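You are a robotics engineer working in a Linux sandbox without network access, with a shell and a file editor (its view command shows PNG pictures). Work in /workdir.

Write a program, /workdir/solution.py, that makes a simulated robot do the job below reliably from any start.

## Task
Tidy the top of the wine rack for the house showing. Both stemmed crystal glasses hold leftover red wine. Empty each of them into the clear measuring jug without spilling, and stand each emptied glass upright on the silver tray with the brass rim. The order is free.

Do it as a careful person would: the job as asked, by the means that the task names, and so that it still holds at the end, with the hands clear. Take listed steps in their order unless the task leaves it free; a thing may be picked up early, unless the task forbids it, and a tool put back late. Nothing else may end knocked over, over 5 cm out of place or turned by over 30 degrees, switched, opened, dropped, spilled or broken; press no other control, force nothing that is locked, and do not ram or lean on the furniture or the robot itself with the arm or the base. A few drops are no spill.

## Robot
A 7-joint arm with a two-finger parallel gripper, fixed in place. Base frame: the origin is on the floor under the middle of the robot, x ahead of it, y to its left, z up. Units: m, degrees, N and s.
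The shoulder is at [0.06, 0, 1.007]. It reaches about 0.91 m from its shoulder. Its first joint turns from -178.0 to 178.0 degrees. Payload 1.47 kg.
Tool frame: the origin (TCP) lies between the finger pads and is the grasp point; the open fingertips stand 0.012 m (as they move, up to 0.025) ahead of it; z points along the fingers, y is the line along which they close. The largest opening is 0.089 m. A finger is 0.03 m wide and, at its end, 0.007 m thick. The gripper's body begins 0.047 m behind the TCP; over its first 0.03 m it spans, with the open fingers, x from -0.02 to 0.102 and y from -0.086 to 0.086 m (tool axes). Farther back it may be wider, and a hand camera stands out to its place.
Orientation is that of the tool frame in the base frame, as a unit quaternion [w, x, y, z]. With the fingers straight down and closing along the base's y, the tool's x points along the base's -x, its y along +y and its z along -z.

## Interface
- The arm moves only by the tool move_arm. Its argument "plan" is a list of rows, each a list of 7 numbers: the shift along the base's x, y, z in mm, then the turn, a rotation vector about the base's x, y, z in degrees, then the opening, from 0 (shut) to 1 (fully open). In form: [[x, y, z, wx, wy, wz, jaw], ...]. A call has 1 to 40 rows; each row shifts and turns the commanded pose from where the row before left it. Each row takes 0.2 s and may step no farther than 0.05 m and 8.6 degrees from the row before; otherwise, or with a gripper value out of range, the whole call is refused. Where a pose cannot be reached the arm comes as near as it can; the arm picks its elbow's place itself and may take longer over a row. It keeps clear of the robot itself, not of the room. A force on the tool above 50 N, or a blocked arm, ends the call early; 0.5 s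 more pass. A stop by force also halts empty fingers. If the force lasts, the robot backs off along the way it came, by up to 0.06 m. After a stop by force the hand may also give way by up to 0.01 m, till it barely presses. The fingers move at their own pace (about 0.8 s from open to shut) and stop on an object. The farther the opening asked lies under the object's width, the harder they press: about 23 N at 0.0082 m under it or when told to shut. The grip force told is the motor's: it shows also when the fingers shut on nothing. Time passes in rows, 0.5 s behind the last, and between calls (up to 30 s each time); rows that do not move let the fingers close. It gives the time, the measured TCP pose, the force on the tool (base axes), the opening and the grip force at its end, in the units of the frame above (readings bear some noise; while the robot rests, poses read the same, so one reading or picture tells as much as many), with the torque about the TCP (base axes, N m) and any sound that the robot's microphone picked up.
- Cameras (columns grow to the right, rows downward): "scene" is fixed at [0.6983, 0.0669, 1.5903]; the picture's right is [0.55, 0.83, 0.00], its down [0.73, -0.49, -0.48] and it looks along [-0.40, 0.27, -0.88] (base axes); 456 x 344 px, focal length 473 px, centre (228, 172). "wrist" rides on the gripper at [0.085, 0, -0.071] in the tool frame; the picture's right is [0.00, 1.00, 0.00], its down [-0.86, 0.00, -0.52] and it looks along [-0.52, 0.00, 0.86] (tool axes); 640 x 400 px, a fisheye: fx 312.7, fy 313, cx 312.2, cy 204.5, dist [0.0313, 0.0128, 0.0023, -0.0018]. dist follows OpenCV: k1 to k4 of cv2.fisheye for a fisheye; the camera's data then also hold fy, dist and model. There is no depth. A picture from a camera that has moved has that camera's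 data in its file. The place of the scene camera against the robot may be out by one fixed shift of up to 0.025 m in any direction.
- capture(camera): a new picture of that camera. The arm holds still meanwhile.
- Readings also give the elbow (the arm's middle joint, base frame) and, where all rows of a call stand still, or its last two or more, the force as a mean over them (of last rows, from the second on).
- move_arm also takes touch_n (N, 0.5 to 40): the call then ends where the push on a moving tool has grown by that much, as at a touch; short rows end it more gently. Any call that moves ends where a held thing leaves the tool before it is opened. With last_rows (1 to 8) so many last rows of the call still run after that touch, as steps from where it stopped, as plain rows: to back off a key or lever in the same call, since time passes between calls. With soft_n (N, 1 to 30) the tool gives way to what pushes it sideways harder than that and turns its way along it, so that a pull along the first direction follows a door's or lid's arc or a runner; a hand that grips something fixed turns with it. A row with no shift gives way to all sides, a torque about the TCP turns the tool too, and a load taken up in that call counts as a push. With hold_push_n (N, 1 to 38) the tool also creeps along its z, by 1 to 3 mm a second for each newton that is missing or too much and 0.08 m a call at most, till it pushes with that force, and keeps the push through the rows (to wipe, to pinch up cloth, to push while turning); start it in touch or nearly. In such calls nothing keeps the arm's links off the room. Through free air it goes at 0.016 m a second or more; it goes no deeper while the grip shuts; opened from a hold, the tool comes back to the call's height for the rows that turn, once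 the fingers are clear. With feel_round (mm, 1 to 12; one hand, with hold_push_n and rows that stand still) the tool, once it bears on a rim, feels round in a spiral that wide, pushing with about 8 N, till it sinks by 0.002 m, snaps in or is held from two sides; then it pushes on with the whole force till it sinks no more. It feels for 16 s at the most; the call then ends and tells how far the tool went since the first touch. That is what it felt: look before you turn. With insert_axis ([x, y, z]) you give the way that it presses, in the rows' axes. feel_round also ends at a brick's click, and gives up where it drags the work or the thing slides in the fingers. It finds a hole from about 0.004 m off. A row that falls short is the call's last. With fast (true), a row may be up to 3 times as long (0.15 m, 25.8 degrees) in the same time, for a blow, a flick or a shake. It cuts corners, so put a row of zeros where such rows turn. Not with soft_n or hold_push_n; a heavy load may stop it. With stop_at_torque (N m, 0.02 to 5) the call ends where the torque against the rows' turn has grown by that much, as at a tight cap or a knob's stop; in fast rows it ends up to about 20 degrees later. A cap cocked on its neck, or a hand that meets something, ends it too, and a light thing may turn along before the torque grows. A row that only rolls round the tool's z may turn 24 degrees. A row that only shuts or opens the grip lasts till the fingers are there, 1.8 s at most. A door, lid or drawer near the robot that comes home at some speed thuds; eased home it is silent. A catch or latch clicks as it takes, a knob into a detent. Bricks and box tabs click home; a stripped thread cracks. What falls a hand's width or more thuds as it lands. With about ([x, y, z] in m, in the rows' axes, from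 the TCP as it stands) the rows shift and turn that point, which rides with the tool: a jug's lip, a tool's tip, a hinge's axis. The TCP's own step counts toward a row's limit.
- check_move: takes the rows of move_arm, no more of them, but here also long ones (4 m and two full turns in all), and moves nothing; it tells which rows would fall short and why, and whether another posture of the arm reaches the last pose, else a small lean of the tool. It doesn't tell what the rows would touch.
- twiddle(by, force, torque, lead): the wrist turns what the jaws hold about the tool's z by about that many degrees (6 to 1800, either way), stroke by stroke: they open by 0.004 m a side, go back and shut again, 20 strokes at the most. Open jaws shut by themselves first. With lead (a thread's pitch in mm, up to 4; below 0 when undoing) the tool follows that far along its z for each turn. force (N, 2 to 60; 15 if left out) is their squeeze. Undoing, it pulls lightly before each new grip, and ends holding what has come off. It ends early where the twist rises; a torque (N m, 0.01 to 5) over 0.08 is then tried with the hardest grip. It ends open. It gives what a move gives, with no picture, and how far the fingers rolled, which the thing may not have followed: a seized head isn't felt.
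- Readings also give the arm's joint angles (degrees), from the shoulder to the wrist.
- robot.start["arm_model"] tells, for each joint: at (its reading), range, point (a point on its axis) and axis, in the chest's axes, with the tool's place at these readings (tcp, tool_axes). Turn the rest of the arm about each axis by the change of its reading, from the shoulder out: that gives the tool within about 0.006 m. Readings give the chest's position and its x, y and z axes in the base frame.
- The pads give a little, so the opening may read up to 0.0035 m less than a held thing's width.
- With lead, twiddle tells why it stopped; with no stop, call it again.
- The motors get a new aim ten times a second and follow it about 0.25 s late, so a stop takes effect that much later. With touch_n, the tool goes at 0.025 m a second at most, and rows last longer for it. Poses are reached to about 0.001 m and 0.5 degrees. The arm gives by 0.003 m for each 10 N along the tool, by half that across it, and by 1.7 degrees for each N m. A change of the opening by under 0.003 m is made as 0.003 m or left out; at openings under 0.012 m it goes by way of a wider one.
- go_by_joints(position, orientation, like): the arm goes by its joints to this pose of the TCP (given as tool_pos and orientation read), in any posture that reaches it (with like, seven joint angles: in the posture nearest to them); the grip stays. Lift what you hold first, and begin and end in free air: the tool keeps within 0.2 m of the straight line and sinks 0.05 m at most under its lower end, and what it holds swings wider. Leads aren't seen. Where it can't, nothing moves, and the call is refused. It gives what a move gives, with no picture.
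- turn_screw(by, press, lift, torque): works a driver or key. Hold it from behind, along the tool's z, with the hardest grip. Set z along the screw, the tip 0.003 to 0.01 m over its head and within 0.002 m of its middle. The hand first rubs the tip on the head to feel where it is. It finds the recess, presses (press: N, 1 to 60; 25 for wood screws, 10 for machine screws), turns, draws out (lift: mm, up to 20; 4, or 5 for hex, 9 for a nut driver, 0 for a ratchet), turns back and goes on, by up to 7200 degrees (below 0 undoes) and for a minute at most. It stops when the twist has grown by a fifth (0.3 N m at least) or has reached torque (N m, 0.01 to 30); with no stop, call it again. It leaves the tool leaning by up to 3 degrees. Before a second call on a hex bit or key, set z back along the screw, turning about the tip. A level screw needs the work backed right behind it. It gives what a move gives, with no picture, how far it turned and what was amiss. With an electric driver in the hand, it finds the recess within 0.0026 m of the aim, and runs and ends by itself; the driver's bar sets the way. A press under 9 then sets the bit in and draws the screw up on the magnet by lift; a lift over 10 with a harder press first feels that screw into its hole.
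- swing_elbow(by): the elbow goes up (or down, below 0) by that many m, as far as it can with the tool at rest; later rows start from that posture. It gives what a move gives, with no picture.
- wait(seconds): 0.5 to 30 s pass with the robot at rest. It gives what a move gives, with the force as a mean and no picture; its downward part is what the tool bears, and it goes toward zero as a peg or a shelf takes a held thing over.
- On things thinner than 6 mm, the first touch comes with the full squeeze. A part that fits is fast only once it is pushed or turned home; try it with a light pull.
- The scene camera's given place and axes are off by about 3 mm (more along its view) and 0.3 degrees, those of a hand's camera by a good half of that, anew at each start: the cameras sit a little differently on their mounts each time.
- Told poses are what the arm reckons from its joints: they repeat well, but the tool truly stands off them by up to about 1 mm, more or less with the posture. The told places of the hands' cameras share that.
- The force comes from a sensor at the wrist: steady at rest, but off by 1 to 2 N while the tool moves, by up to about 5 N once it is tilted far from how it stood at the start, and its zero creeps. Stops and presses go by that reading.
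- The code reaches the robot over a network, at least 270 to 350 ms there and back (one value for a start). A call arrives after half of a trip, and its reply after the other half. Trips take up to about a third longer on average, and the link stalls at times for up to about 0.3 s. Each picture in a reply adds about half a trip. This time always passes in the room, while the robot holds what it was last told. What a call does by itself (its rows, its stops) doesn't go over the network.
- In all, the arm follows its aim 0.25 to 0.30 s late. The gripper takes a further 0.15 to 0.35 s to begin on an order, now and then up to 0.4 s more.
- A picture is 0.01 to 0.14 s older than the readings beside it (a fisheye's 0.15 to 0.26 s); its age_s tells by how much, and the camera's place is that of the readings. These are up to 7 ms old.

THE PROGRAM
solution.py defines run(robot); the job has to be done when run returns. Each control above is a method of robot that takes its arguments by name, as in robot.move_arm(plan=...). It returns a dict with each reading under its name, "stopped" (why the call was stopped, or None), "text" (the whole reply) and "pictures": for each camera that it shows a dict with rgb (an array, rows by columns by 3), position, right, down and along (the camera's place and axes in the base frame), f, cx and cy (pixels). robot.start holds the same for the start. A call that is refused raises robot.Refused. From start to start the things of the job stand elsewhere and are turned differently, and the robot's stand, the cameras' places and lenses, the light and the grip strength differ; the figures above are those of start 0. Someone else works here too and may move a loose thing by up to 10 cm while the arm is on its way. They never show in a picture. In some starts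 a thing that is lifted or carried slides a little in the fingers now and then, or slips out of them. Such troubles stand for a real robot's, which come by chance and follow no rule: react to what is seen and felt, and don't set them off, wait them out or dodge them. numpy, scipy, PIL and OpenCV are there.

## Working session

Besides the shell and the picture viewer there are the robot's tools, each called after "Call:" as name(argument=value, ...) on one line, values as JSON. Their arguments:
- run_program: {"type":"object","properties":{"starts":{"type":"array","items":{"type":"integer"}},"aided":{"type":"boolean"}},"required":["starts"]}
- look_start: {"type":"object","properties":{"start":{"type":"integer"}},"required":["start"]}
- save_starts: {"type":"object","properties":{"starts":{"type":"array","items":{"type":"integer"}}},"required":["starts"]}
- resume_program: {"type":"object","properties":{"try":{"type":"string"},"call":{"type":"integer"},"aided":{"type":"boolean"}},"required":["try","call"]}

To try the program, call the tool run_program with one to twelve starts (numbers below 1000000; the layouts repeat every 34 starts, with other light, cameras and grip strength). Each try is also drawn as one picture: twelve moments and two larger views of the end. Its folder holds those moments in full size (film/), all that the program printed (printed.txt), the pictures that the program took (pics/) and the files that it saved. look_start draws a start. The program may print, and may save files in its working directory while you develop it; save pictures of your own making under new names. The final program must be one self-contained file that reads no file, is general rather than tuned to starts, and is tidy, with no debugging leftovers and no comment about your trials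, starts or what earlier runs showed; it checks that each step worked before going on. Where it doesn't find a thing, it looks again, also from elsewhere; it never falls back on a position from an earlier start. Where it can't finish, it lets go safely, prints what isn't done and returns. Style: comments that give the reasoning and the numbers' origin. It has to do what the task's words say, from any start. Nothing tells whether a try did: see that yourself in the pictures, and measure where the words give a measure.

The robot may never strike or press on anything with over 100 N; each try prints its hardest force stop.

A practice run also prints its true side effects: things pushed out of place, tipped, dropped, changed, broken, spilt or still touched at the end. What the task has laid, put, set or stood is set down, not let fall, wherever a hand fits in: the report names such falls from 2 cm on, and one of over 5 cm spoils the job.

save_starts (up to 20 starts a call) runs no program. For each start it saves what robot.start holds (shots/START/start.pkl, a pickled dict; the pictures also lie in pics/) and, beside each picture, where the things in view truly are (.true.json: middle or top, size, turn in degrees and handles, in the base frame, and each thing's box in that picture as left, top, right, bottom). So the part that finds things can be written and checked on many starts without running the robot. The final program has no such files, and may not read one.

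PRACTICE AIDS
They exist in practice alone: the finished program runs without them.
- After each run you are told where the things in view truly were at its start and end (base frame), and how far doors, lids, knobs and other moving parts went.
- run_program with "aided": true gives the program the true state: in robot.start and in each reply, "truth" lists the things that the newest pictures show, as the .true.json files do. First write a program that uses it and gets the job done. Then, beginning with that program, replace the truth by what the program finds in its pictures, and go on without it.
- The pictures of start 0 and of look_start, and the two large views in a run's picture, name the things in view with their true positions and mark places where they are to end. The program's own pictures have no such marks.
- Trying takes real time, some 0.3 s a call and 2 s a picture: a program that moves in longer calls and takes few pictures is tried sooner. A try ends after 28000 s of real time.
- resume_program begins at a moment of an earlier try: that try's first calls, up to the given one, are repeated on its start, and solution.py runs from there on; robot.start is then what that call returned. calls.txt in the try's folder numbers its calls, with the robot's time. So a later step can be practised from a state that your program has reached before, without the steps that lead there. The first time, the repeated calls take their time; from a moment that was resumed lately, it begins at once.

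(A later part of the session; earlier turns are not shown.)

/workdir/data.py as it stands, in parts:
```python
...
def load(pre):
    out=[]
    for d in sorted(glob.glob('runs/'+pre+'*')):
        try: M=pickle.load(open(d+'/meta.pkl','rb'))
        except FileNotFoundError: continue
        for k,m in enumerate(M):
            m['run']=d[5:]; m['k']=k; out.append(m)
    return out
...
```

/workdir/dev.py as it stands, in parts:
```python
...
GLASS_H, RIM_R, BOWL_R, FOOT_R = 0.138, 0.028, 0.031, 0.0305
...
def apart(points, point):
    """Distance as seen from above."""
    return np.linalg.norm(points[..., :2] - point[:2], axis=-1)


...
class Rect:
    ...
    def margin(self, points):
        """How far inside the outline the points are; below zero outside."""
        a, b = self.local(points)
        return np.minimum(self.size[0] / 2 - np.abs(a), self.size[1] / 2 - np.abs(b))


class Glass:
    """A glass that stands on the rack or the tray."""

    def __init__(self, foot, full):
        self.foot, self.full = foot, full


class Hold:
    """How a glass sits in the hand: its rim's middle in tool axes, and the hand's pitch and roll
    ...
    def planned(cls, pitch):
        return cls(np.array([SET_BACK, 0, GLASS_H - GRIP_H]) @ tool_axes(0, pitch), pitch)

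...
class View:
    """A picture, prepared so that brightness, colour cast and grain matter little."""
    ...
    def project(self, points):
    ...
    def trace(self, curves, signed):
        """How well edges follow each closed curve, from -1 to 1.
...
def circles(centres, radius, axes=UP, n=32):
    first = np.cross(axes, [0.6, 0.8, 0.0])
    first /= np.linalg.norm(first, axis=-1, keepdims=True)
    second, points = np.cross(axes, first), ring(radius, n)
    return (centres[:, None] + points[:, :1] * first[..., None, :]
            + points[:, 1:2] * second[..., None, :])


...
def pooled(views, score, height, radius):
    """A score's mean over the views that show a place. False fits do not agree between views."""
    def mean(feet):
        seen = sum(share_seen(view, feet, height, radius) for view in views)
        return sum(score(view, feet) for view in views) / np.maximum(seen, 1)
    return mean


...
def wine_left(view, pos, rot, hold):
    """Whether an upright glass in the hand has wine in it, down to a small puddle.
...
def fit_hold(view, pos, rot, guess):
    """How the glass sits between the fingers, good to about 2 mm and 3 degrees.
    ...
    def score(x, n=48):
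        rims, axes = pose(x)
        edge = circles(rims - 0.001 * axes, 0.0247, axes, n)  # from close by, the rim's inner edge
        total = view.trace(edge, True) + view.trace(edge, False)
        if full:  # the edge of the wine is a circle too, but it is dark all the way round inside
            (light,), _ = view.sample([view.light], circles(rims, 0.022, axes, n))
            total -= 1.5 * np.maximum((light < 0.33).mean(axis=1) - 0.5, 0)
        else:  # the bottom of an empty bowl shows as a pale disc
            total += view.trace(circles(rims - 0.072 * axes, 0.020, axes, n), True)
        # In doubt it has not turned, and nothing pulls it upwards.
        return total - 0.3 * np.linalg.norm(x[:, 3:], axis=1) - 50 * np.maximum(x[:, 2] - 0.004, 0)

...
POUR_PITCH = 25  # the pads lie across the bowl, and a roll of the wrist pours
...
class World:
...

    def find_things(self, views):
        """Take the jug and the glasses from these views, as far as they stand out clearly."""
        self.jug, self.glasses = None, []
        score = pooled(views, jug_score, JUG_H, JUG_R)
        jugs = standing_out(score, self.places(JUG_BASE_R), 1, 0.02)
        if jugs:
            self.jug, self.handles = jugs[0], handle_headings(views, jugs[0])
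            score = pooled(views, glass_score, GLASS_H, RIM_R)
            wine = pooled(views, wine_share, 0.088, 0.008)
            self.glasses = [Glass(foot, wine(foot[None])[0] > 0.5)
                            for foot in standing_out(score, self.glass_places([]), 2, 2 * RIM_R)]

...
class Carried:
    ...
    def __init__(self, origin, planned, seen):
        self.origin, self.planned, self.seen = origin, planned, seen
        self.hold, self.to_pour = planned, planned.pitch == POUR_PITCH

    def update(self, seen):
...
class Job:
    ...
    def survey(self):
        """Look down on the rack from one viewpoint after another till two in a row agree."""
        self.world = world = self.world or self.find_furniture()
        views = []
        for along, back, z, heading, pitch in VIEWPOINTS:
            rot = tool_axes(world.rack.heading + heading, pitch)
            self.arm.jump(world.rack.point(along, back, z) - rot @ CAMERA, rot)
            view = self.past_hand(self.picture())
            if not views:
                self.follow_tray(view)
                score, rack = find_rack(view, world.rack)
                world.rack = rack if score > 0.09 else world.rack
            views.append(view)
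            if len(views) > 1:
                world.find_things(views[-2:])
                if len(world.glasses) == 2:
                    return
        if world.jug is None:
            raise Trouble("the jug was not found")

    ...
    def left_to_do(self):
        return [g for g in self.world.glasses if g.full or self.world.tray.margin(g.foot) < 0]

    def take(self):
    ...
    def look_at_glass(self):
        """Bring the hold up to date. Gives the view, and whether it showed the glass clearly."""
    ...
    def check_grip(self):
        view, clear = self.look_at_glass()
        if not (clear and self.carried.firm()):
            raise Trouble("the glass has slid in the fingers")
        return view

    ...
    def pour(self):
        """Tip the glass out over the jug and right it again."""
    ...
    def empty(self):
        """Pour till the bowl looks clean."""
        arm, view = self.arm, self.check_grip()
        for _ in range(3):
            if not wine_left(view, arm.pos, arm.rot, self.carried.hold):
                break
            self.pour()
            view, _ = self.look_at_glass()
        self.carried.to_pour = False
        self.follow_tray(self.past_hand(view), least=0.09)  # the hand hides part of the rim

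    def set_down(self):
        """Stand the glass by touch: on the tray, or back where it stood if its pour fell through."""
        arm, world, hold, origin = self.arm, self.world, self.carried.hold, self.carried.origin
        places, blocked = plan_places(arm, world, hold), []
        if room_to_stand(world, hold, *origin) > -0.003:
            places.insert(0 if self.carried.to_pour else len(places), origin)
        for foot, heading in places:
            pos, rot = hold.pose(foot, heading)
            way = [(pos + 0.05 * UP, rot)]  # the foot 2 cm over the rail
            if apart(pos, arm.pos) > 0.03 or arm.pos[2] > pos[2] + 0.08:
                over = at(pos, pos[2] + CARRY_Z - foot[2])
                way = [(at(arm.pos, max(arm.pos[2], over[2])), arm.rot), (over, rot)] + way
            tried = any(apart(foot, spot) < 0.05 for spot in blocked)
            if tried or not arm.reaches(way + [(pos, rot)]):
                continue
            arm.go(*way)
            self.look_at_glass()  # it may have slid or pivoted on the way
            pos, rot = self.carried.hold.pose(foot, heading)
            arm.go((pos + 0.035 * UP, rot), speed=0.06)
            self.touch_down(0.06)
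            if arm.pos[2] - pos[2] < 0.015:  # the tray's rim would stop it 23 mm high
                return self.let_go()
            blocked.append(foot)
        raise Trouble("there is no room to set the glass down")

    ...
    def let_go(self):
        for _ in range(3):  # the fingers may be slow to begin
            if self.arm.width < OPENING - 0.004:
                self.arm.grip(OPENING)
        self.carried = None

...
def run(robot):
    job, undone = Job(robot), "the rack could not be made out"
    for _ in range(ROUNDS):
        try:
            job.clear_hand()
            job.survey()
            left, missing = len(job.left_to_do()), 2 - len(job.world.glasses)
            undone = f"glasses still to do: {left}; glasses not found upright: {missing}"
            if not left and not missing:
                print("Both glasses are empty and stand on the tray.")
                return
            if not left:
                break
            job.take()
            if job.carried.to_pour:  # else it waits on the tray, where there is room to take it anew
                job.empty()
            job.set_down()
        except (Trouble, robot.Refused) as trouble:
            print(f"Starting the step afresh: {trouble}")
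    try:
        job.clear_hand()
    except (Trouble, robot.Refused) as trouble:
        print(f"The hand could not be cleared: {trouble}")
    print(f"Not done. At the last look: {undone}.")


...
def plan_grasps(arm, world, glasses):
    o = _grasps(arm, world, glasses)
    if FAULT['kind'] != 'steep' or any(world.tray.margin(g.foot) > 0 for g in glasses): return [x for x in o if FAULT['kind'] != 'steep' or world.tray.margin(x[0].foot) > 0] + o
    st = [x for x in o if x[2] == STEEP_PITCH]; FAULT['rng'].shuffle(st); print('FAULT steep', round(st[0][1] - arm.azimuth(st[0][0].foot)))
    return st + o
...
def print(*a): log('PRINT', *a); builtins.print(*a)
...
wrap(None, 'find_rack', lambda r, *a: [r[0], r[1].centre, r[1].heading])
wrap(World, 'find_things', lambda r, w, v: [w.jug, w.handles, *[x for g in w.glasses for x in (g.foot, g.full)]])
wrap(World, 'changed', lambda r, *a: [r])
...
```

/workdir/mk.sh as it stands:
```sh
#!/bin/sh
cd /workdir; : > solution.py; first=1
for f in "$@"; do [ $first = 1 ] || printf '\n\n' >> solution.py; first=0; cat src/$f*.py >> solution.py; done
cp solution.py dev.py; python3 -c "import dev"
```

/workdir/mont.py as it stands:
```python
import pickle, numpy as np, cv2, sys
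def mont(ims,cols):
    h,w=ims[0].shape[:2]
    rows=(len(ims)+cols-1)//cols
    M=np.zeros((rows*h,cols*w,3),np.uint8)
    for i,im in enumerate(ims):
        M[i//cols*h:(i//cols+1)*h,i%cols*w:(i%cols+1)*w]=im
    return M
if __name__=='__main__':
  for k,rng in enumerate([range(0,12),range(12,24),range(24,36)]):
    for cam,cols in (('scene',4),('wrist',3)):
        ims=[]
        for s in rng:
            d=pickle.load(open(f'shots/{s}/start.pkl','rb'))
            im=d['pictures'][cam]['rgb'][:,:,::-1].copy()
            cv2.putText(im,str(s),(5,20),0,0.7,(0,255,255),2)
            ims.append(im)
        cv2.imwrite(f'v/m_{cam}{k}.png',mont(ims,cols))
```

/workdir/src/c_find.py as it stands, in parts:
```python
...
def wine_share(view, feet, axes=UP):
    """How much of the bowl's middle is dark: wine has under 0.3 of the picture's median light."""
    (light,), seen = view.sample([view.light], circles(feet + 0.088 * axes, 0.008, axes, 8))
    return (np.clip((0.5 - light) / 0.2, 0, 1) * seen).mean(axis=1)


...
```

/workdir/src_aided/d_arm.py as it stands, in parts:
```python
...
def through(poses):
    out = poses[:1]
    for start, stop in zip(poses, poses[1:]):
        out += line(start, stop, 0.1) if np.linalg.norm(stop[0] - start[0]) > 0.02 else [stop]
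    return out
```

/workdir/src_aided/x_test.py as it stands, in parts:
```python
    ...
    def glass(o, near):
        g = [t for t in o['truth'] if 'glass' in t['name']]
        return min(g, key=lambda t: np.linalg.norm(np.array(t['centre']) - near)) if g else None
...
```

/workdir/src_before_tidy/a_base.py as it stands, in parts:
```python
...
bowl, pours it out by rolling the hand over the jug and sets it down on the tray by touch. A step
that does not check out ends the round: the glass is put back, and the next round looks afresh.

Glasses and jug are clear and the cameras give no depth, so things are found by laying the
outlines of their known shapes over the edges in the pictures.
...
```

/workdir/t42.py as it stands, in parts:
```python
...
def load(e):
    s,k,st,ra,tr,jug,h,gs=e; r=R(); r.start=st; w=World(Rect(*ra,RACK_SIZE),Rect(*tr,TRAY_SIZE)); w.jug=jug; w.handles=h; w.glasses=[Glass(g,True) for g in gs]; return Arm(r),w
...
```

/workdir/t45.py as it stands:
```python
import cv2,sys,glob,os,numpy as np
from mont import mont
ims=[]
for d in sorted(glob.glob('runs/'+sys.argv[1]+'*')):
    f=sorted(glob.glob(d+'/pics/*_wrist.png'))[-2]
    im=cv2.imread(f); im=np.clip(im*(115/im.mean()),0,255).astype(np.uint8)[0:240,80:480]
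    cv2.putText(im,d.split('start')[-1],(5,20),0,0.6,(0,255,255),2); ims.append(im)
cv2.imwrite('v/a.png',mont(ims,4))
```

View /workdir/v/a.png

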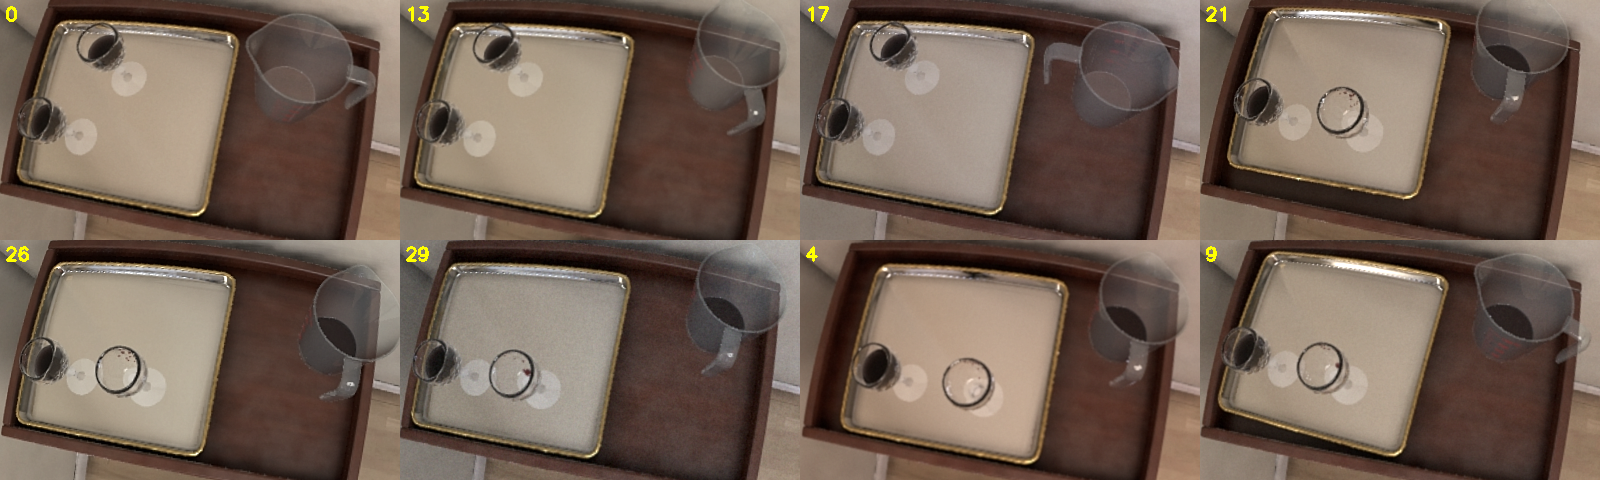

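```bash
cd /workdir && ./mk.sh a_ b_ c_ d_ e_ f_ && cat > t46.py <<'EOF'
import cv2,sys,glob,pickle,numpy as np
from dev import *
from mont import mont
ims=[]; D=[]
for d in sorted(glob.glob('runs/'+sys.argv[1]+'*')):
    for m in pickle.load(open(d+'/meta.pkl','rb')):
        pitch=np.degrees(np.arcsin(-m['rot'][2,2]))
        near=[t for t in m['truth'] if 'glass' in t['name'] and np.linalg.norm(np.array(t['centre'])-m['pos'])<0.06]
        if 62<pitch<80 and near:
            m['pic']=dict(m['pic'],rgb=cv2.imdecode(m['pic']['rgb'],1)); m['d']=d; m['glass']=near[0]; D.append(m)
pickle.dump(D,open('v/steep.pkl','wb')); print(len(D))
for m in D[::4][:12]:
    v=View(m['pic']); q,h=fit_hold(v,m['pos'],m['rot'],Hold.planned(70))
    im=m['pic']['rgb'][...,::-1].copy(); im=np.clip(im*(115/im.mean()),0,255).astype(np.uint8); im=cv2.resize(im,None,fx=1.5,fy=1.5,interpolation=cv2.INTER_CUBIC)
    c=circles((m['pos']+m['rot']@h.rim)[None],0.0247,m['rot']@h.axis,24)[0]
    for u,w in zip(*v.project(c)): cv2.circle(im,(int(u*1.5),int(w*1.5)),1,(0,255,0),-1)
    im=im[180:600,260:680].copy(); cv2.putText(im,m['d'][-7:]+' %.2f'%q,(5,20),0,0.6,(0,255,255),2); ims.append(im)
cv2.imwrite('v/a.png',mont(ims,4))
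EOF
python3 t46.py 025
```

```text
51
```

View /workdir/v/a.png

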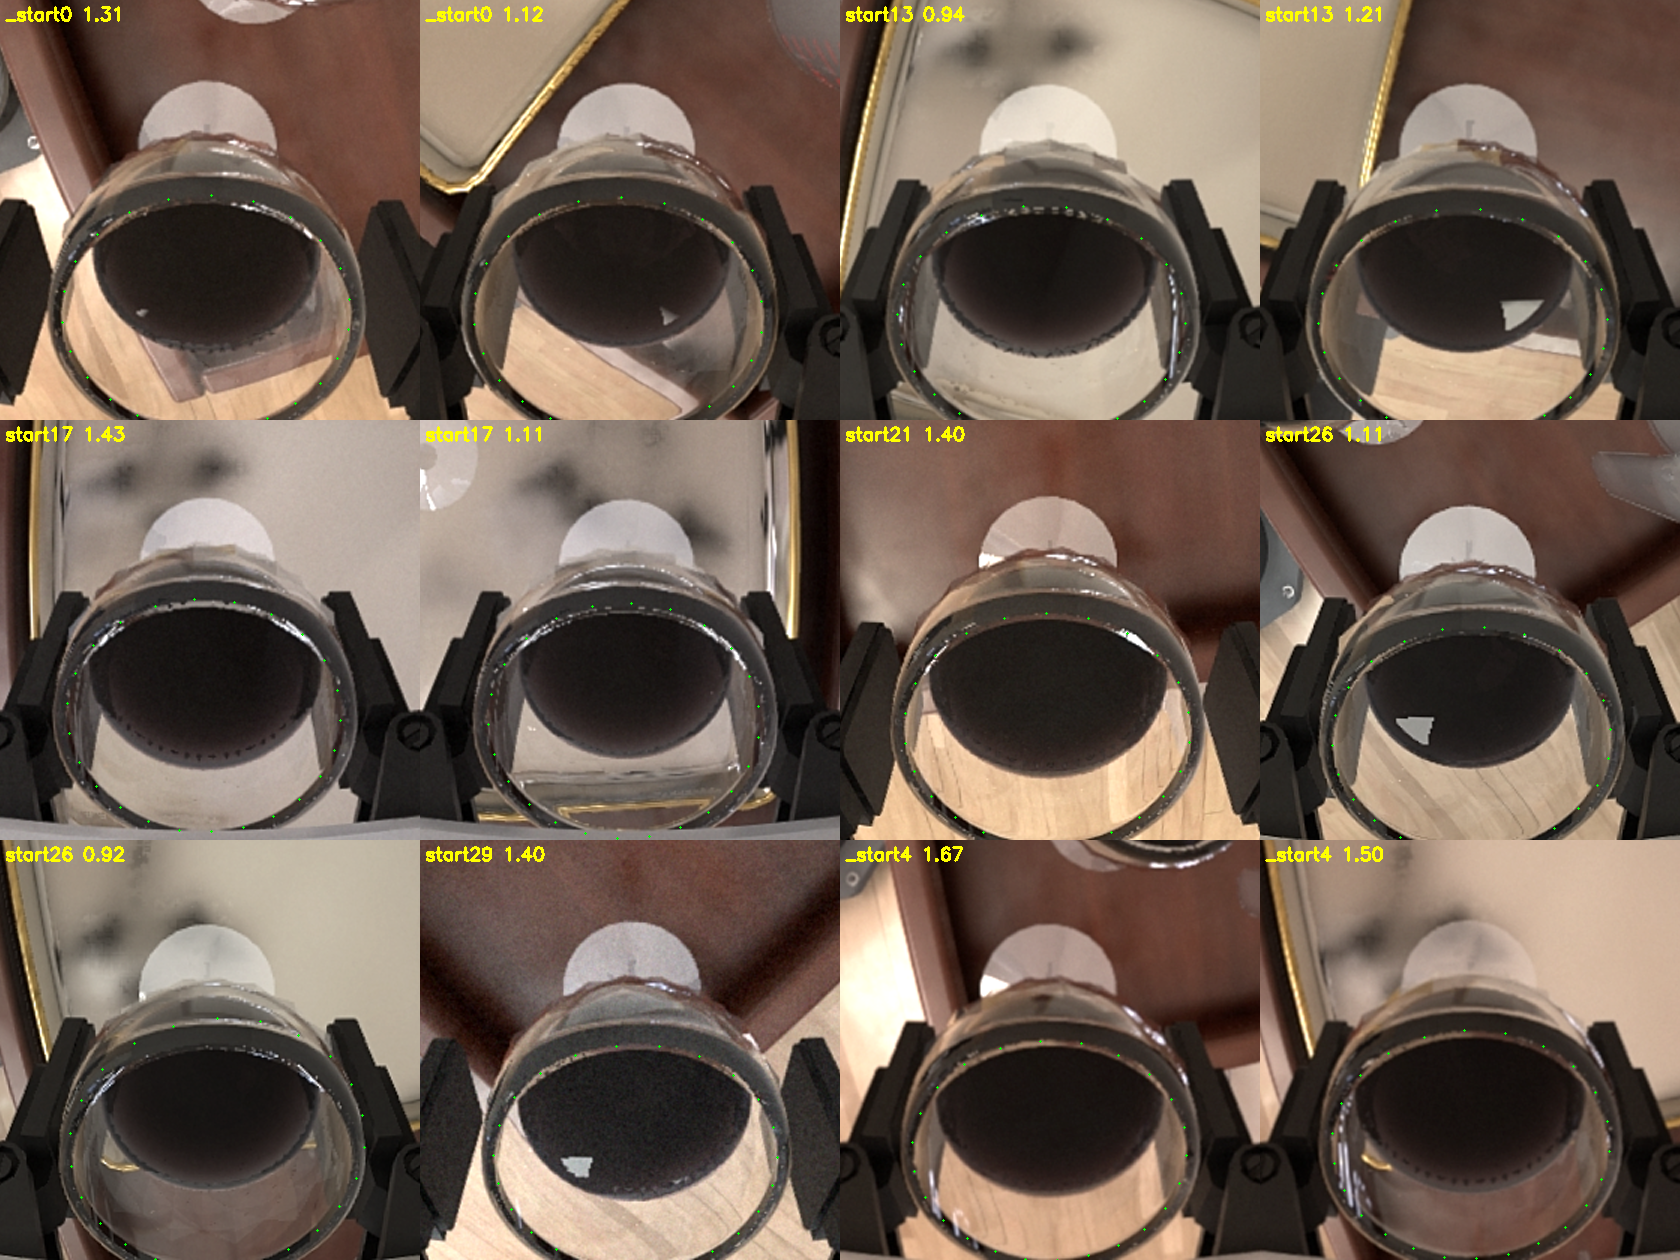

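```bash
cd /workdir && python3 - <<'EOF'
def sub(path, old, new):
    s = open(path).read()
    assert s.count(old) == 1, (path, old, s.count(old))
    open(path, 'w').write(s.replace(old, new))

sub('src/c_find.py', '''        if full:  # the edge of the wine is a circle too, but it is dark all the way round inside
''', '''        if guess.pitch > 50:  # a steep hand sees half of the foot past the bowl
            total += 2 * view.trace(circles(rims - 0.135 * axes, FOOT_R, axes, n), True)
        elif full:  # the edge of the wine is a circle too, but it is dark all the way round inside
''')
sub('src/a_base.py', '''    """A glass that stands on the rack or the tray."""

    def __init__(self, foot, full):
        self.foot, self.full = foot, full
''', '''    """A glass that stands on the rack or the tray. It counts as clean only once the hand camera
    has looked into it from close by: from afar, wine against the bright tray looks too pale."""

    def __init__(self, foot, clean):
        self.foot, self.clean = foot, clean
''')
sub('src/e_plan.py', '''    def find_things(self, views):
        """Take the jug and the glasses from these views, as far as they stand out clearly."""
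''', '''    def find_things(self, views, cleaned):
        """Take the jug and the glasses from these views, as far as they stand out clearly.

        A glass within its own radius of one of the cleaned ones is that glass.
        """
''')
sub('src/e_plan.py', '''            wine = pooled(views, wine_share, 0.088, 0.008)
            self.glasses = [Glass(foot, wine(foot[None])[0] > 0.5)
''', '''            self.glasses = [Glass(foot, any(apart(foot, glass.foot) < BOWL_R for glass in cleaned))
''')
sub('src/f_job.py', '''        views = []
        for along, back''', '''        views, cleaned = [], [glass for glass in world.glasses if glass.clean]
        for along, back''')
sub('src/f_job.py', '''world.find_things(views[-2:])''', '''world.find_things(views[-2:], cleaned)''')
sub('src/f_job.py', '''        return [g for g in self.world.glasses if g.full or self.world.tray.margin(g.foot) < 0]
''', '''        glasses, tray = self.world.glasses, self.world.tray
        return [glass for glass in glasses if not glass.clean or tray.margin(glass.foot) < 0]
''')
sub('src/f_job.py', '''        self.hold, self.to_pour = planned, planned.pitch == POUR_PITCH
''', '''        self.hold, self.to_pour, self.clean = planned, planned.pitch == POUR_PITCH, False
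''')
sub('src/f_job.py', '''        """Pour till the bowl looks clean."""
        arm, view = self.arm, self.check_grip()
        for _ in range(3):
            if not wine_left(view, arm.pos, arm.rot, self.carried.hold):
                break
            self.pour()
            view, _ = self.look_at_glass()
        self.carried.to_pour = False
''', '''        """Pour till the bowl looks clean. One that will not is taken again in the next round."""
        arm, carried, view = self.arm, self.carried, self.check_grip()
        for pours_left in (2, 1, 0):
            carried.clean = not wine_left(view, arm.pos, arm.rot, carried.hold)
            if carried.clean or not pours_left:
                break
            self.pour()
            view, _ = self.look_at_glass()
        carried.to_pour = False
''')
sub('src/f_job.py', '''                return self.let_go()
''', '''                world.glasses.append(Glass(foot, self.carried.clean))
                return self.let_go()
''')
sub('src/f_job.py', '''"""Stand the glass by touch: on the tray, or back where it stood if its pour fell through."""''',
 '''"""Stand the glass by touch: on the tray, or where it stood if its pour fell through."""''')
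sub('src/f_job.py', '''  # else it waits on the tray, where there is room to take it anew
''', '''  # else it waits on the tray, with room for a better grip
''')
sub('src/z_debug.py', 'lambda r, w, v: [w.jug, w.handles, *[x for g in w.glasses for x in (g.foot, g.full)]]', 'lambda r, w, *v: [w.jug, w.handles, *[x for g in w.glasses for x in (g.foot, g.clean)]]')
sub('src/x_fault.py', "any(world.tray.margin(g.foot) > 0 for g in glasses)", "any(world.tray.margin(g.foot) > 0 for g in glasses)")
EOF
./mk.sh a_ b_ c_ d_ e_ f_; awk 'length>100' solution.py
cat > t47.py <<'EOF'
import pickle,numpy as np
from dev import *
D=pickle.load(open('v/steep.pkl','rb')); Q=[];F=[]
for i,m in enumerate(D):
    v=View(m['pic']); q,h=fit_hold(v,m['pos'],m['rot'],Hold.planned(70))
    c=m['pos']+m['rot']@(h.rim+h.foot)/2; ax=m['rot']@h.axis
    Q.append([q,*(1e3*(c-m['glass']['centre'])),np.degrees(np.arccos(ax[2]))-m['glass']['tilt']])
    if i%3==0:
        g=Hold.planned(70); F.append(fit_hold(v,m['pos'],m['rot'],Hold(g.rim+[0,0.035,0],70))[0])
Q=np.array(Q); print(np.round(np.percentile(Q,[0,5,50,95,100],axis=0),2)); print(np.round(sorted(F),2))
EOF
python3 t47.py
```

```text
[[ 1.63 -3.57 -3.96 -4.94 -0.99]
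 [ 1.85 -2.83 -2.05 -3.72 -0.7 ]
 [ 2.28 -0.26  0.83 -0.33  0.34]
 [ 2.64  1.99  3.46  1.57  0.81]
 [ 2.89  2.37  3.59  2.7   0.85]]
[0.74 0.78 0.83 0.85 0.86 0.87 0.91 0.93 0.96 1.   1.01 1.13 1.13 1.18
 1.26 1.28 1.35]
```

```bash
cd /workdir && sed -i 's/total += 2 \* view.trace(circles(rims - 0.135/total += view.trace(circles(rims - 0.135/' src/c_find.py && ./mk.sh a_ b_ c_ d_ e_ f_ && python3 t47.py && ./mk.sh a_ b_ c_ d_ e_ f_ x_ z_
```

```text
[[ 1.29 -3.99 -3.85 -4.11 -0.74]
 [ 1.41 -3.07 -2.09 -3.63 -0.33]
 [ 1.75 -0.22  0.94 -0.27  0.34]
 [ 2.15  2.08  3.38  2.05  0.74]
 [ 2.3   2.45  3.7   2.54  0.84]]
[0.48 0.48 0.5  0.53 0.57 0.59 0.6  0.62 0.62 0.65 0.65 0.66 0.67 0.71
 0.74 0.82 0.87]
```

Call:
run_program(starts=[0,4,9,13,17,21,26,29], aided=true)

```text
start 0: the program ran to its end; ended at 293 s after 102 calls; force stops 0; side effects: none; picture: runs/026_start0/film.png
truly, at the start (base frame, m): crystal wine glass middle [0.461, 0.232, 0.804], turned 135.0 degrees; measuring jug middle [0.581, 0.373, 0.807], turned -47.0 degrees; brass-rimmed tray top [0.341, 0.515, 0.74], turned 135.0 degrees; crystal wine glass middle [0.442, 0.319, 0.804], turned 152.0 degrees
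truly, at the end (base frame, m): crystal wine glass middle [0.25, 0.52, 0.808], turned -179.0 degrees; measuring jug middle [0.581, 0.373, 0.807], turned -47.0 degrees; brass-rimmed tray top [0.341, 0.515, 0.74], turned 135.0 degrees; crystal wine glass middle [0.339, 0.438, 0.808], turned -157.0 degrees
FAULT steep
FAULT steep 85
FAULT steep 45
Both glasses are empty and stand on the tray.

start 4: the program ran to its end; ended at 292 s after 103 calls; force stops 0; side effects: none; picture: runs/026_start4/film.png
truly, at the start (base frame, m): crystal wine glass middle [0.564, 0.129, 0.804], turned 135.0 degrees; measuring jug middle [0.678, 0.277, 0.807], turned -135.0 degrees; brass-rimmed tray top [0.444, 0.412, 0.74], turned 135.0 degrees; crystal wine glass middle [0.545, 0.216, 0.804], turned 152.0 degrees
truly, at the end (base frame, m): crystal wine glass middle [0.454, 0.327, 0.808], turned -80.0 degrees; measuring jug middle [0.678, 0.277, 0.807], turned -135.0 degrees; brass-rimmed tray top [0.444, 0.412, 0.74], turned 135.0 degrees; crystal wine glass middle [0.362, 0.415, 0.808], turned -138.0 degrees; brass-rimmed tray middle [0.444, 0.412, 0.75], turned 135.0 degrees
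FAULT steep
FAULT steep 45
FAULT steep -35
Both glasses are empty and stand on the tray.

start 9: the program ran to its end; ended at 294 s after 102 calls; force stops 0; side effects: none; picture: runs/026_start9/film.png
truly, at the start (base frame, m): crystal wine glass middle [0.568, 0.196, 0.804], turned 135.0 degrees; measuring jug middle [0.672, 0.361, 0.807], turned -65.0 degrees; brass-rimmed tray top [0.422, 0.523, 0.74], turned 130.0 degrees; crystal wine glass middle [0.549, 0.283, 0.804], turned 152.0 degrees
truly, at the end (base frame, m): crystal wine glass middle [0.457, 0.561, 0.808], turned 120.0 degrees; measuring jug middle [0.672, 0.361, 0.807], turned -65.0 degrees; brass-rimmed tray top [0.422, 0.523, 0.74], turned 130.0 degrees; crystal wine glass middle [0.318, 0.552, 0.808], turned -157.0 degrees
FAULT steep
FAULT steep 55
FAULT steep 105
Both glasses are empty and stand on the tray.

start 13: the program ran to its end; ended at 299 s after 102 calls; force stops 0; side effects: none; picture: runs/026_start13/film.png
truly, at the start (base frame, m): crystal wine glass middle [0.525, 0.164, 0.804], turned 62.0 degrees; measuring jug middle [0.62, 0.292, 0.807], turned -116.0 degrees; brass-rimmed tray top [0.335, 0.45, 0.74], turned 135.0 degrees; crystal wine glass middle [0.436, 0.254, 0.804], turned 152.0 degrees
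truly, at the end (base frame, m): crystal wine glass middle [0.249, 0.459, 0.808], turned 175.0 degrees; measuring jug middle [0.62, 0.292, 0.807], turned -116.0 degrees; brass-rimmed tray top [0.335, 0.45, 0.74], turned 135.0 degrees; crystal wine glass middle [0.369, 0.494, 0.808], turned 130.0 degrees
FAULT steep
FAULT steep 35
FAULT steep 115
Both glasses are empty and stand on the tray.

start 17: the program ran to its end; ended at 298 s after 103 calls; force stops 0; side effects: none; picture: runs/026_start17/film.png
truly, at the start (base frame, m): crystal wine glass middle [0.525, 0.216, 0.804], turned -26.0 degrees; measuring jug middle [0.576, 0.374, 0.807], turned 132.0 degrees; brass-rimmed tray top [0.334, 0.522, 0.74], turned 135.0 degrees; crystal wine glass middle [0.435, 0.326, 0.804], turned 152.0 degrees
truly, at the end (base frame, m): crystal wine glass middle [0.249, 0.526, 0.808], turned 140.0 degrees; measuring jug middle [0.576, 0.374, 0.807], turned 132.0 degrees; brass-rimmed tray top [0.334, 0.522, 0.74], turned 135.0 degrees; crystal wine glass middle [0.331, 0.438, 0.808], turned -79.0 degrees
FAULT steep
FAULT steep -35
FAULT steep -35
Both glasses are empty and stand on the tray.

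start 21: the program ran to its end; ended at 294 s after 102 calls; force stops 0; side effects: none; picture: runs/026_start21/film.png
truly, at the start (base frame, m): crystal wine glass middle [0.626, 0.241, 0.804], turned -163.0 degrees; measuring jug middle [0.675, 0.392, 0.807], turned -135.0 degrees; brass-rimmed tray top [0.441, 0.526, 0.74], turned 135.0 degrees; crystal wine glass middle [0.542, 0.33, 0.804], turned 152.0 degrees
truly, at the end (base frame, m): crystal wine glass middle [0.444, 0.442, 0.808], turned -173.0 degrees; measuring jug middle [0.675, 0.392, 0.807], turned -135.0 degrees; brass-rimmed tray top [0.441, 0.526, 0.74], turned 135.0 degrees; crystal wine glass middle [0.359, 0.524, 0.808], turned -137.0 degrees
FAULT steep
FAULT steep 25
FAULT steep 105
Both glasses are empty and stand on the tray.

start 26: the program ran to its end; ended at 300 s after 106 calls; force stops 0; side effects: none; picture: runs/026_start26/film.png
truly, at the start (base frame, m): crystal wine glass middle [0.531, 0.244, 0.804], turned 56.0 degrees; measuring jug middle [0.641, 0.358, 0.807], turned -135.0 degrees; brass-rimmed tray top [0.371, 0.556, 0.74], turned 135.0 degrees; crystal wine glass middle [0.467, 0.322, 0.804], turned -45.0 degrees
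truly, at the end (base frame, m): crystal wine glass middle [0.287, 0.562, 0.808], turned 137.0 degrees; measuring jug middle [0.641, 0.358, 0.807], turned -135.0 degrees; brass-rimmed tray top [0.371, 0.556, 0.74], turned 135.0 degrees; crystal wine glass middle [0.373, 0.477, 0.808], turned 58.0 degrees
FAULT steep
FAULT steep 30
FAULT steep -15
Both glasses are empty and stand on the tray.

start 29: the program ran to its end; ended at 308 s after 106 calls; force stops 0; side effects: none; picture: runs/026_start29/film.png
truly, at the start (base frame, m): crystal wine glass middle [0.59, 0.204, 0.804], turned 66.0 degrees; measuring jug middle [0.682, 0.365, 0.807], turned -140.0 degrees; brass-rimmed tray top [0.402, 0.525, 0.74], turned 135.0 degrees; crystal wine glass middle [0.503, 0.329, 0.804], turned 152.0 degrees
truly, at the end (base frame, m): crystal wine glass middle [0.437, 0.568, 0.808], turned 101.0 degrees; measuring jug middle [0.682, 0.365, 0.807], turned -140.0 degrees; brass-rimmed tray top [0.402, 0.525, 0.74], turned 135.0 degrees; crystal wine glass middle [0.318, 0.529, 0.808], turned -76.0 degrees
FAULT steep
FAULT steep -35
FAULT steep 70
Both glasses are empty and stand on the tray.
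```

```bash
cd /workdir && python3 t45.py 026; grep -h find_things runs/026_start26/log.txt runs/026_start29/log.txt | cut -c1-170
```

```text
find_things (2.8s) [0.6505, 0.3674, 0.735] [224] [0.467, 0.3247, 0.735] False [0.5323, 0.2459, 0.735] False
find_things (3.7s) [0.6502, 0.3673, 0.735] [224] [0.4694, 0.3232, 0.735] False [0.2943, 0.5641, 0.74] False
find_things (3.6s) [0.6502, 0.3687, 0.735] [224] [0.467, 0.3249, 0.735] False [0.2901, 0.5624, 0.74] True
find_things (3.2s) [0.6505, 0.3684, 0.735] [224] [0.3776, 0.4789, 0.74] False
find_things (3.1s) [0.6514, 0.3686, 0.735] [224] [0.3778, 0.4789, 0.74] False
find_things (3.4s) [0.6501, 0.3681, 0.735] [224] [0.3772, 0.479, 0.74] False [0.2896, 0.5642, 0.74] True
find_things (3.8s) [0.6511, 0.3685, 0.735] [224] [0.3752, 0.4781, 0.74] True [0.292, 0.563, 0.74] True
find_things (2.8s) [0.6946, 0.376, 0.735] [220] [0.5893, 0.2037, 0.735] False [0.5038, 0.3322, 0.735] False
find_things (3.5s) [0.6937, 0.3746, 0.735] [220] [0.3203, 0.5372, 0.74] False [0.5896, 0.2033, 0.735] False
find_things (3.7s) [0.694, 0.3752, 0.735] [220] [0.59, 0.2038, 0.735] False [0.32, 0.5306, 0.74] True
find_things (3.5s) [0.6935, 0.3751, 0.735] [220] [0.4056, 0.4517, 0.74] False
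find_things (3.3s) [0.6943, 0.3749, 0.735] [220] [0.4056, 0.4517, 0.74] False
find_things (3.2s) [0.6946, 0.376, 0.735] [220] [0.406, 0.4528, 0.74] False [0.3186, 0.5324, 0.74] True
find_things (3.5s) [0.6941, 0.3755, 0.735] [220] [0.439, 0.5697, 0.74] True [0.3198, 0.5314, 0.74] True
```

View /workdir/v/a.png

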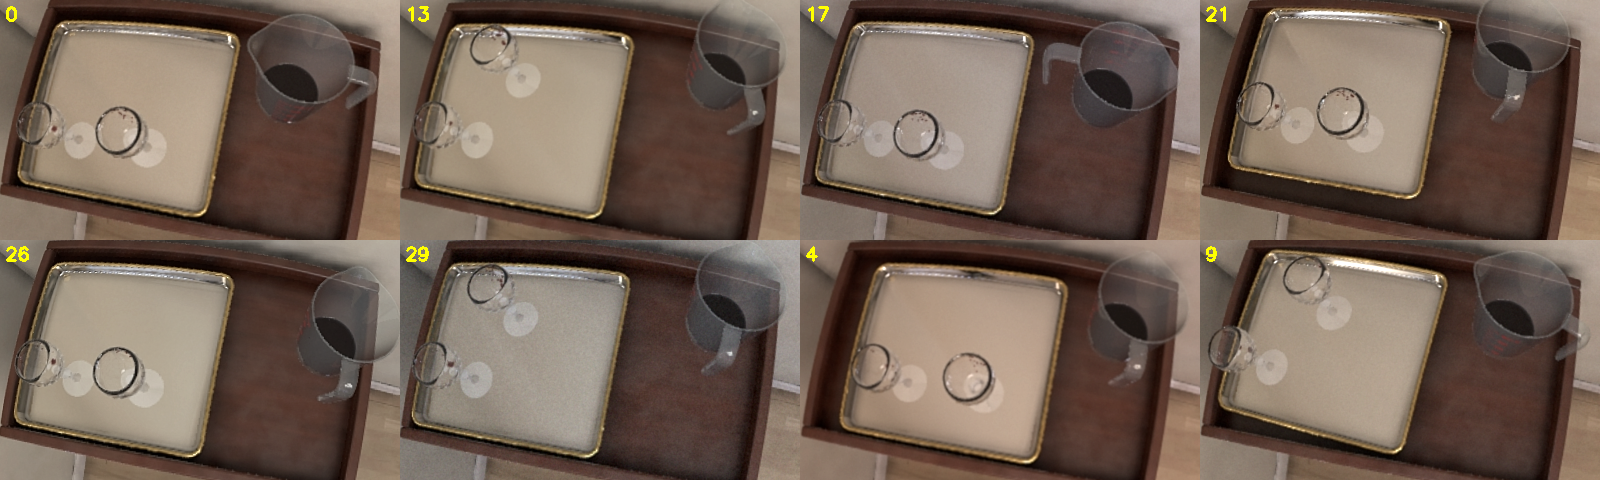

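```bash
cd /workdir && python3 - <<'EOF'
def sub(path, old, new):
    s = open(path).read()
    assert s.count(old) == 1, (path, old, s.count(old))
    open(path, 'w').write(s.replace(old, new))
sub('src/a_base.py', '''that does not check out ends the round: the glass is put back, and the next round looks afresh.
''', '''that does not check out ends the round: the glass is put back, and the next round looks afresh.
A glass that stands too hemmed in for the pouring grip is first fetched out onto the tray.
''')
sub('src/c_find.py', '''"""How much of the bowl's middle is dark: wine has under 0.3 of the picture's median light."""''',
 '''"""How much of the bowl's middle is dark: from above, wine has under 0.3 of the median light."""''')
EOF
./mk.sh a_ b_ c_ d_ e_ f_; awk 'length>100' solution.py; diff final_v1.py solution.py; grep -n -i -E "trial|start [0-9]|earlier|debug|practice|truth|FAULT|open\(" solution.py
```

```text
5a6
> A glass that stands too hemmed in for the pouring grip is first fetched out onto the tray.
103c104,105
<     """A glass that stands on the rack or the tray."""
---
>     """A glass that stands on the rack or the tray. It counts as clean only once the hand camera
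>     has looked into it from close by: from afar, wine against the bright tray looks too pale."""
105,106c107,108
<     def __init__(self, foot, full):
<         self.foot, self.full = foot, full
---
>     def __init__(self, foot, clean):
>         self.foot, self.clean = foot, clean
287c289
<     """How much of the bowl's middle is dark: wine has under 0.3 of the picture's median light."""
---
>     """How much of the bowl's middle is dark: from above, wine has under 0.3 of the median light."""
382c384,386
<         if full:  # the edge of the wine is a circle too, but it is dark all the way round inside
---
>         if guess.pitch > 50:  # a steep hand sees half of the foot past the bowl
>             total += view.trace(circles(rims - 0.135 * axes, FOOT_R, axes, n), True)
>         elif full:  # the edge of the wine is a circle too, but it is dark all the way round inside
518a523,524
> POUR_PITCH = 25  # the pads lie across the bowl, and a roll of the wrist pours
> STEEP_PITCH = 70  # the palm stays over the jug's rim, so only the fingers need room
587,588c593,597
<     def find_things(self, views):
<         """Take the jug and the glasses from these views, as far as they stand out clearly."""
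---
>     def find_things(self, views, cleaned):
>         """Take the jug and the glasses from these views, as far as they stand out clearly.
> 
>         A glass within its own radius of one of the cleaned ones is that glass.
>         """
595,596c604
<             wine = pooled(views, wine_share, 0.088, 0.008)
<             self.glasses = [Glass(foot, wine(foot[None])[0] > 0.5)
---
>             self.glasses = [Glass(foot, any(apart(foot, glass.foot) < BOWL_R for glass in cleaned))
655c663
<     A low pitch is best: the pads then lie across the bowl, and a roll of the wrist pours.
---
>     Steep grips come last: they cannot pour, but fetch a hemmed-in glass out from any side.
659,660c667,668
<         for pitch in (25, 35, 45):
<             for heading in arm.azimuth(glass.foot) + np.arange(15, 125, 5):
---
>         for pitch, rightmost in ((POUR_PITCH, 15), (STEEP_PITCH, -60)):
>             for heading in arm.azimuth(glass.foot) + np.arange(rightmost, 125, 5):
664c672
<                     cost = max(0, 0.018 - gap) / 0.005 + ((pitch - 25) / 12) ** 2
---
>                     cost = max(0, 0.018 - gap) / 0.005 + 10 * (pitch == STEEP_PITCH)
714c722
<     for offset in np.arange(30, 111, 10):
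---
>     for offset in np.arange(20, 111, 10):
762c770
<         self.hold, self.full = planned, True
---
>         self.hold, self.to_pour, self.clean = planned, planned.pitch == POUR_PITCH, False
819c827
<         views = []
---
>         views, cleaned = [], [glass for glass in world.glasses if glass.clean]
830c838
<                 world.find_things(views[-2:])
---
>                 world.find_things(views[-2:], cleaned)
842c850,851
<         return [g for g in self.world.glasses if g.full or self.world.tray.margin(g.foot) < 0]
---
>         glasses, tray = self.world.glasses, self.world.tray
>         return [glass for glass in glasses if not glass.clean or tray.margin(glass.foot) < 0]
943,946c952,956
<         """Pour till the bowl looks clean."""
<         arm, view = self.arm, self.check_grip()
<         for _ in range(3):
<             if not wine_left(view, arm.pos, arm.rot, self.carried.hold):
---
>         """Pour till the bowl looks clean. One that will not is taken again in the next round."""
>         arm, carried, view = self.arm, self.carried, self.check_grip()
>         for pours_left in (2, 1, 0):
>             carried.clean = not wine_left(view, arm.pos, arm.rot, carried.hold)
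>             if carried.clean or not pours_left:
950c960
<         self.carried.full = False
---
>         carried.to_pour = False
954c964
<         """Stand the glass by touch: on the tray, or back where it stood if it is not yet empty."""
---
>         """Stand the glass by touch: on the tray, or where it stood if its pour fell through."""
958c968
<             places.insert(0 if self.carried.full else len(places), origin)
---
>             places.insert(0 if self.carried.to_pour else len(places), origin)
973a984
>                 world.glasses.append(Glass(foot, self.carried.clean))
1014c1025,1026
<             job.empty()
---
>             if job.carried.to_pour:  # else it waits on the tray, with room for a better grip
>                 job.empty()
279:    chance, best, spread = np.random.default_rng(0), np.array(start, float), np.array(spread, float)
```

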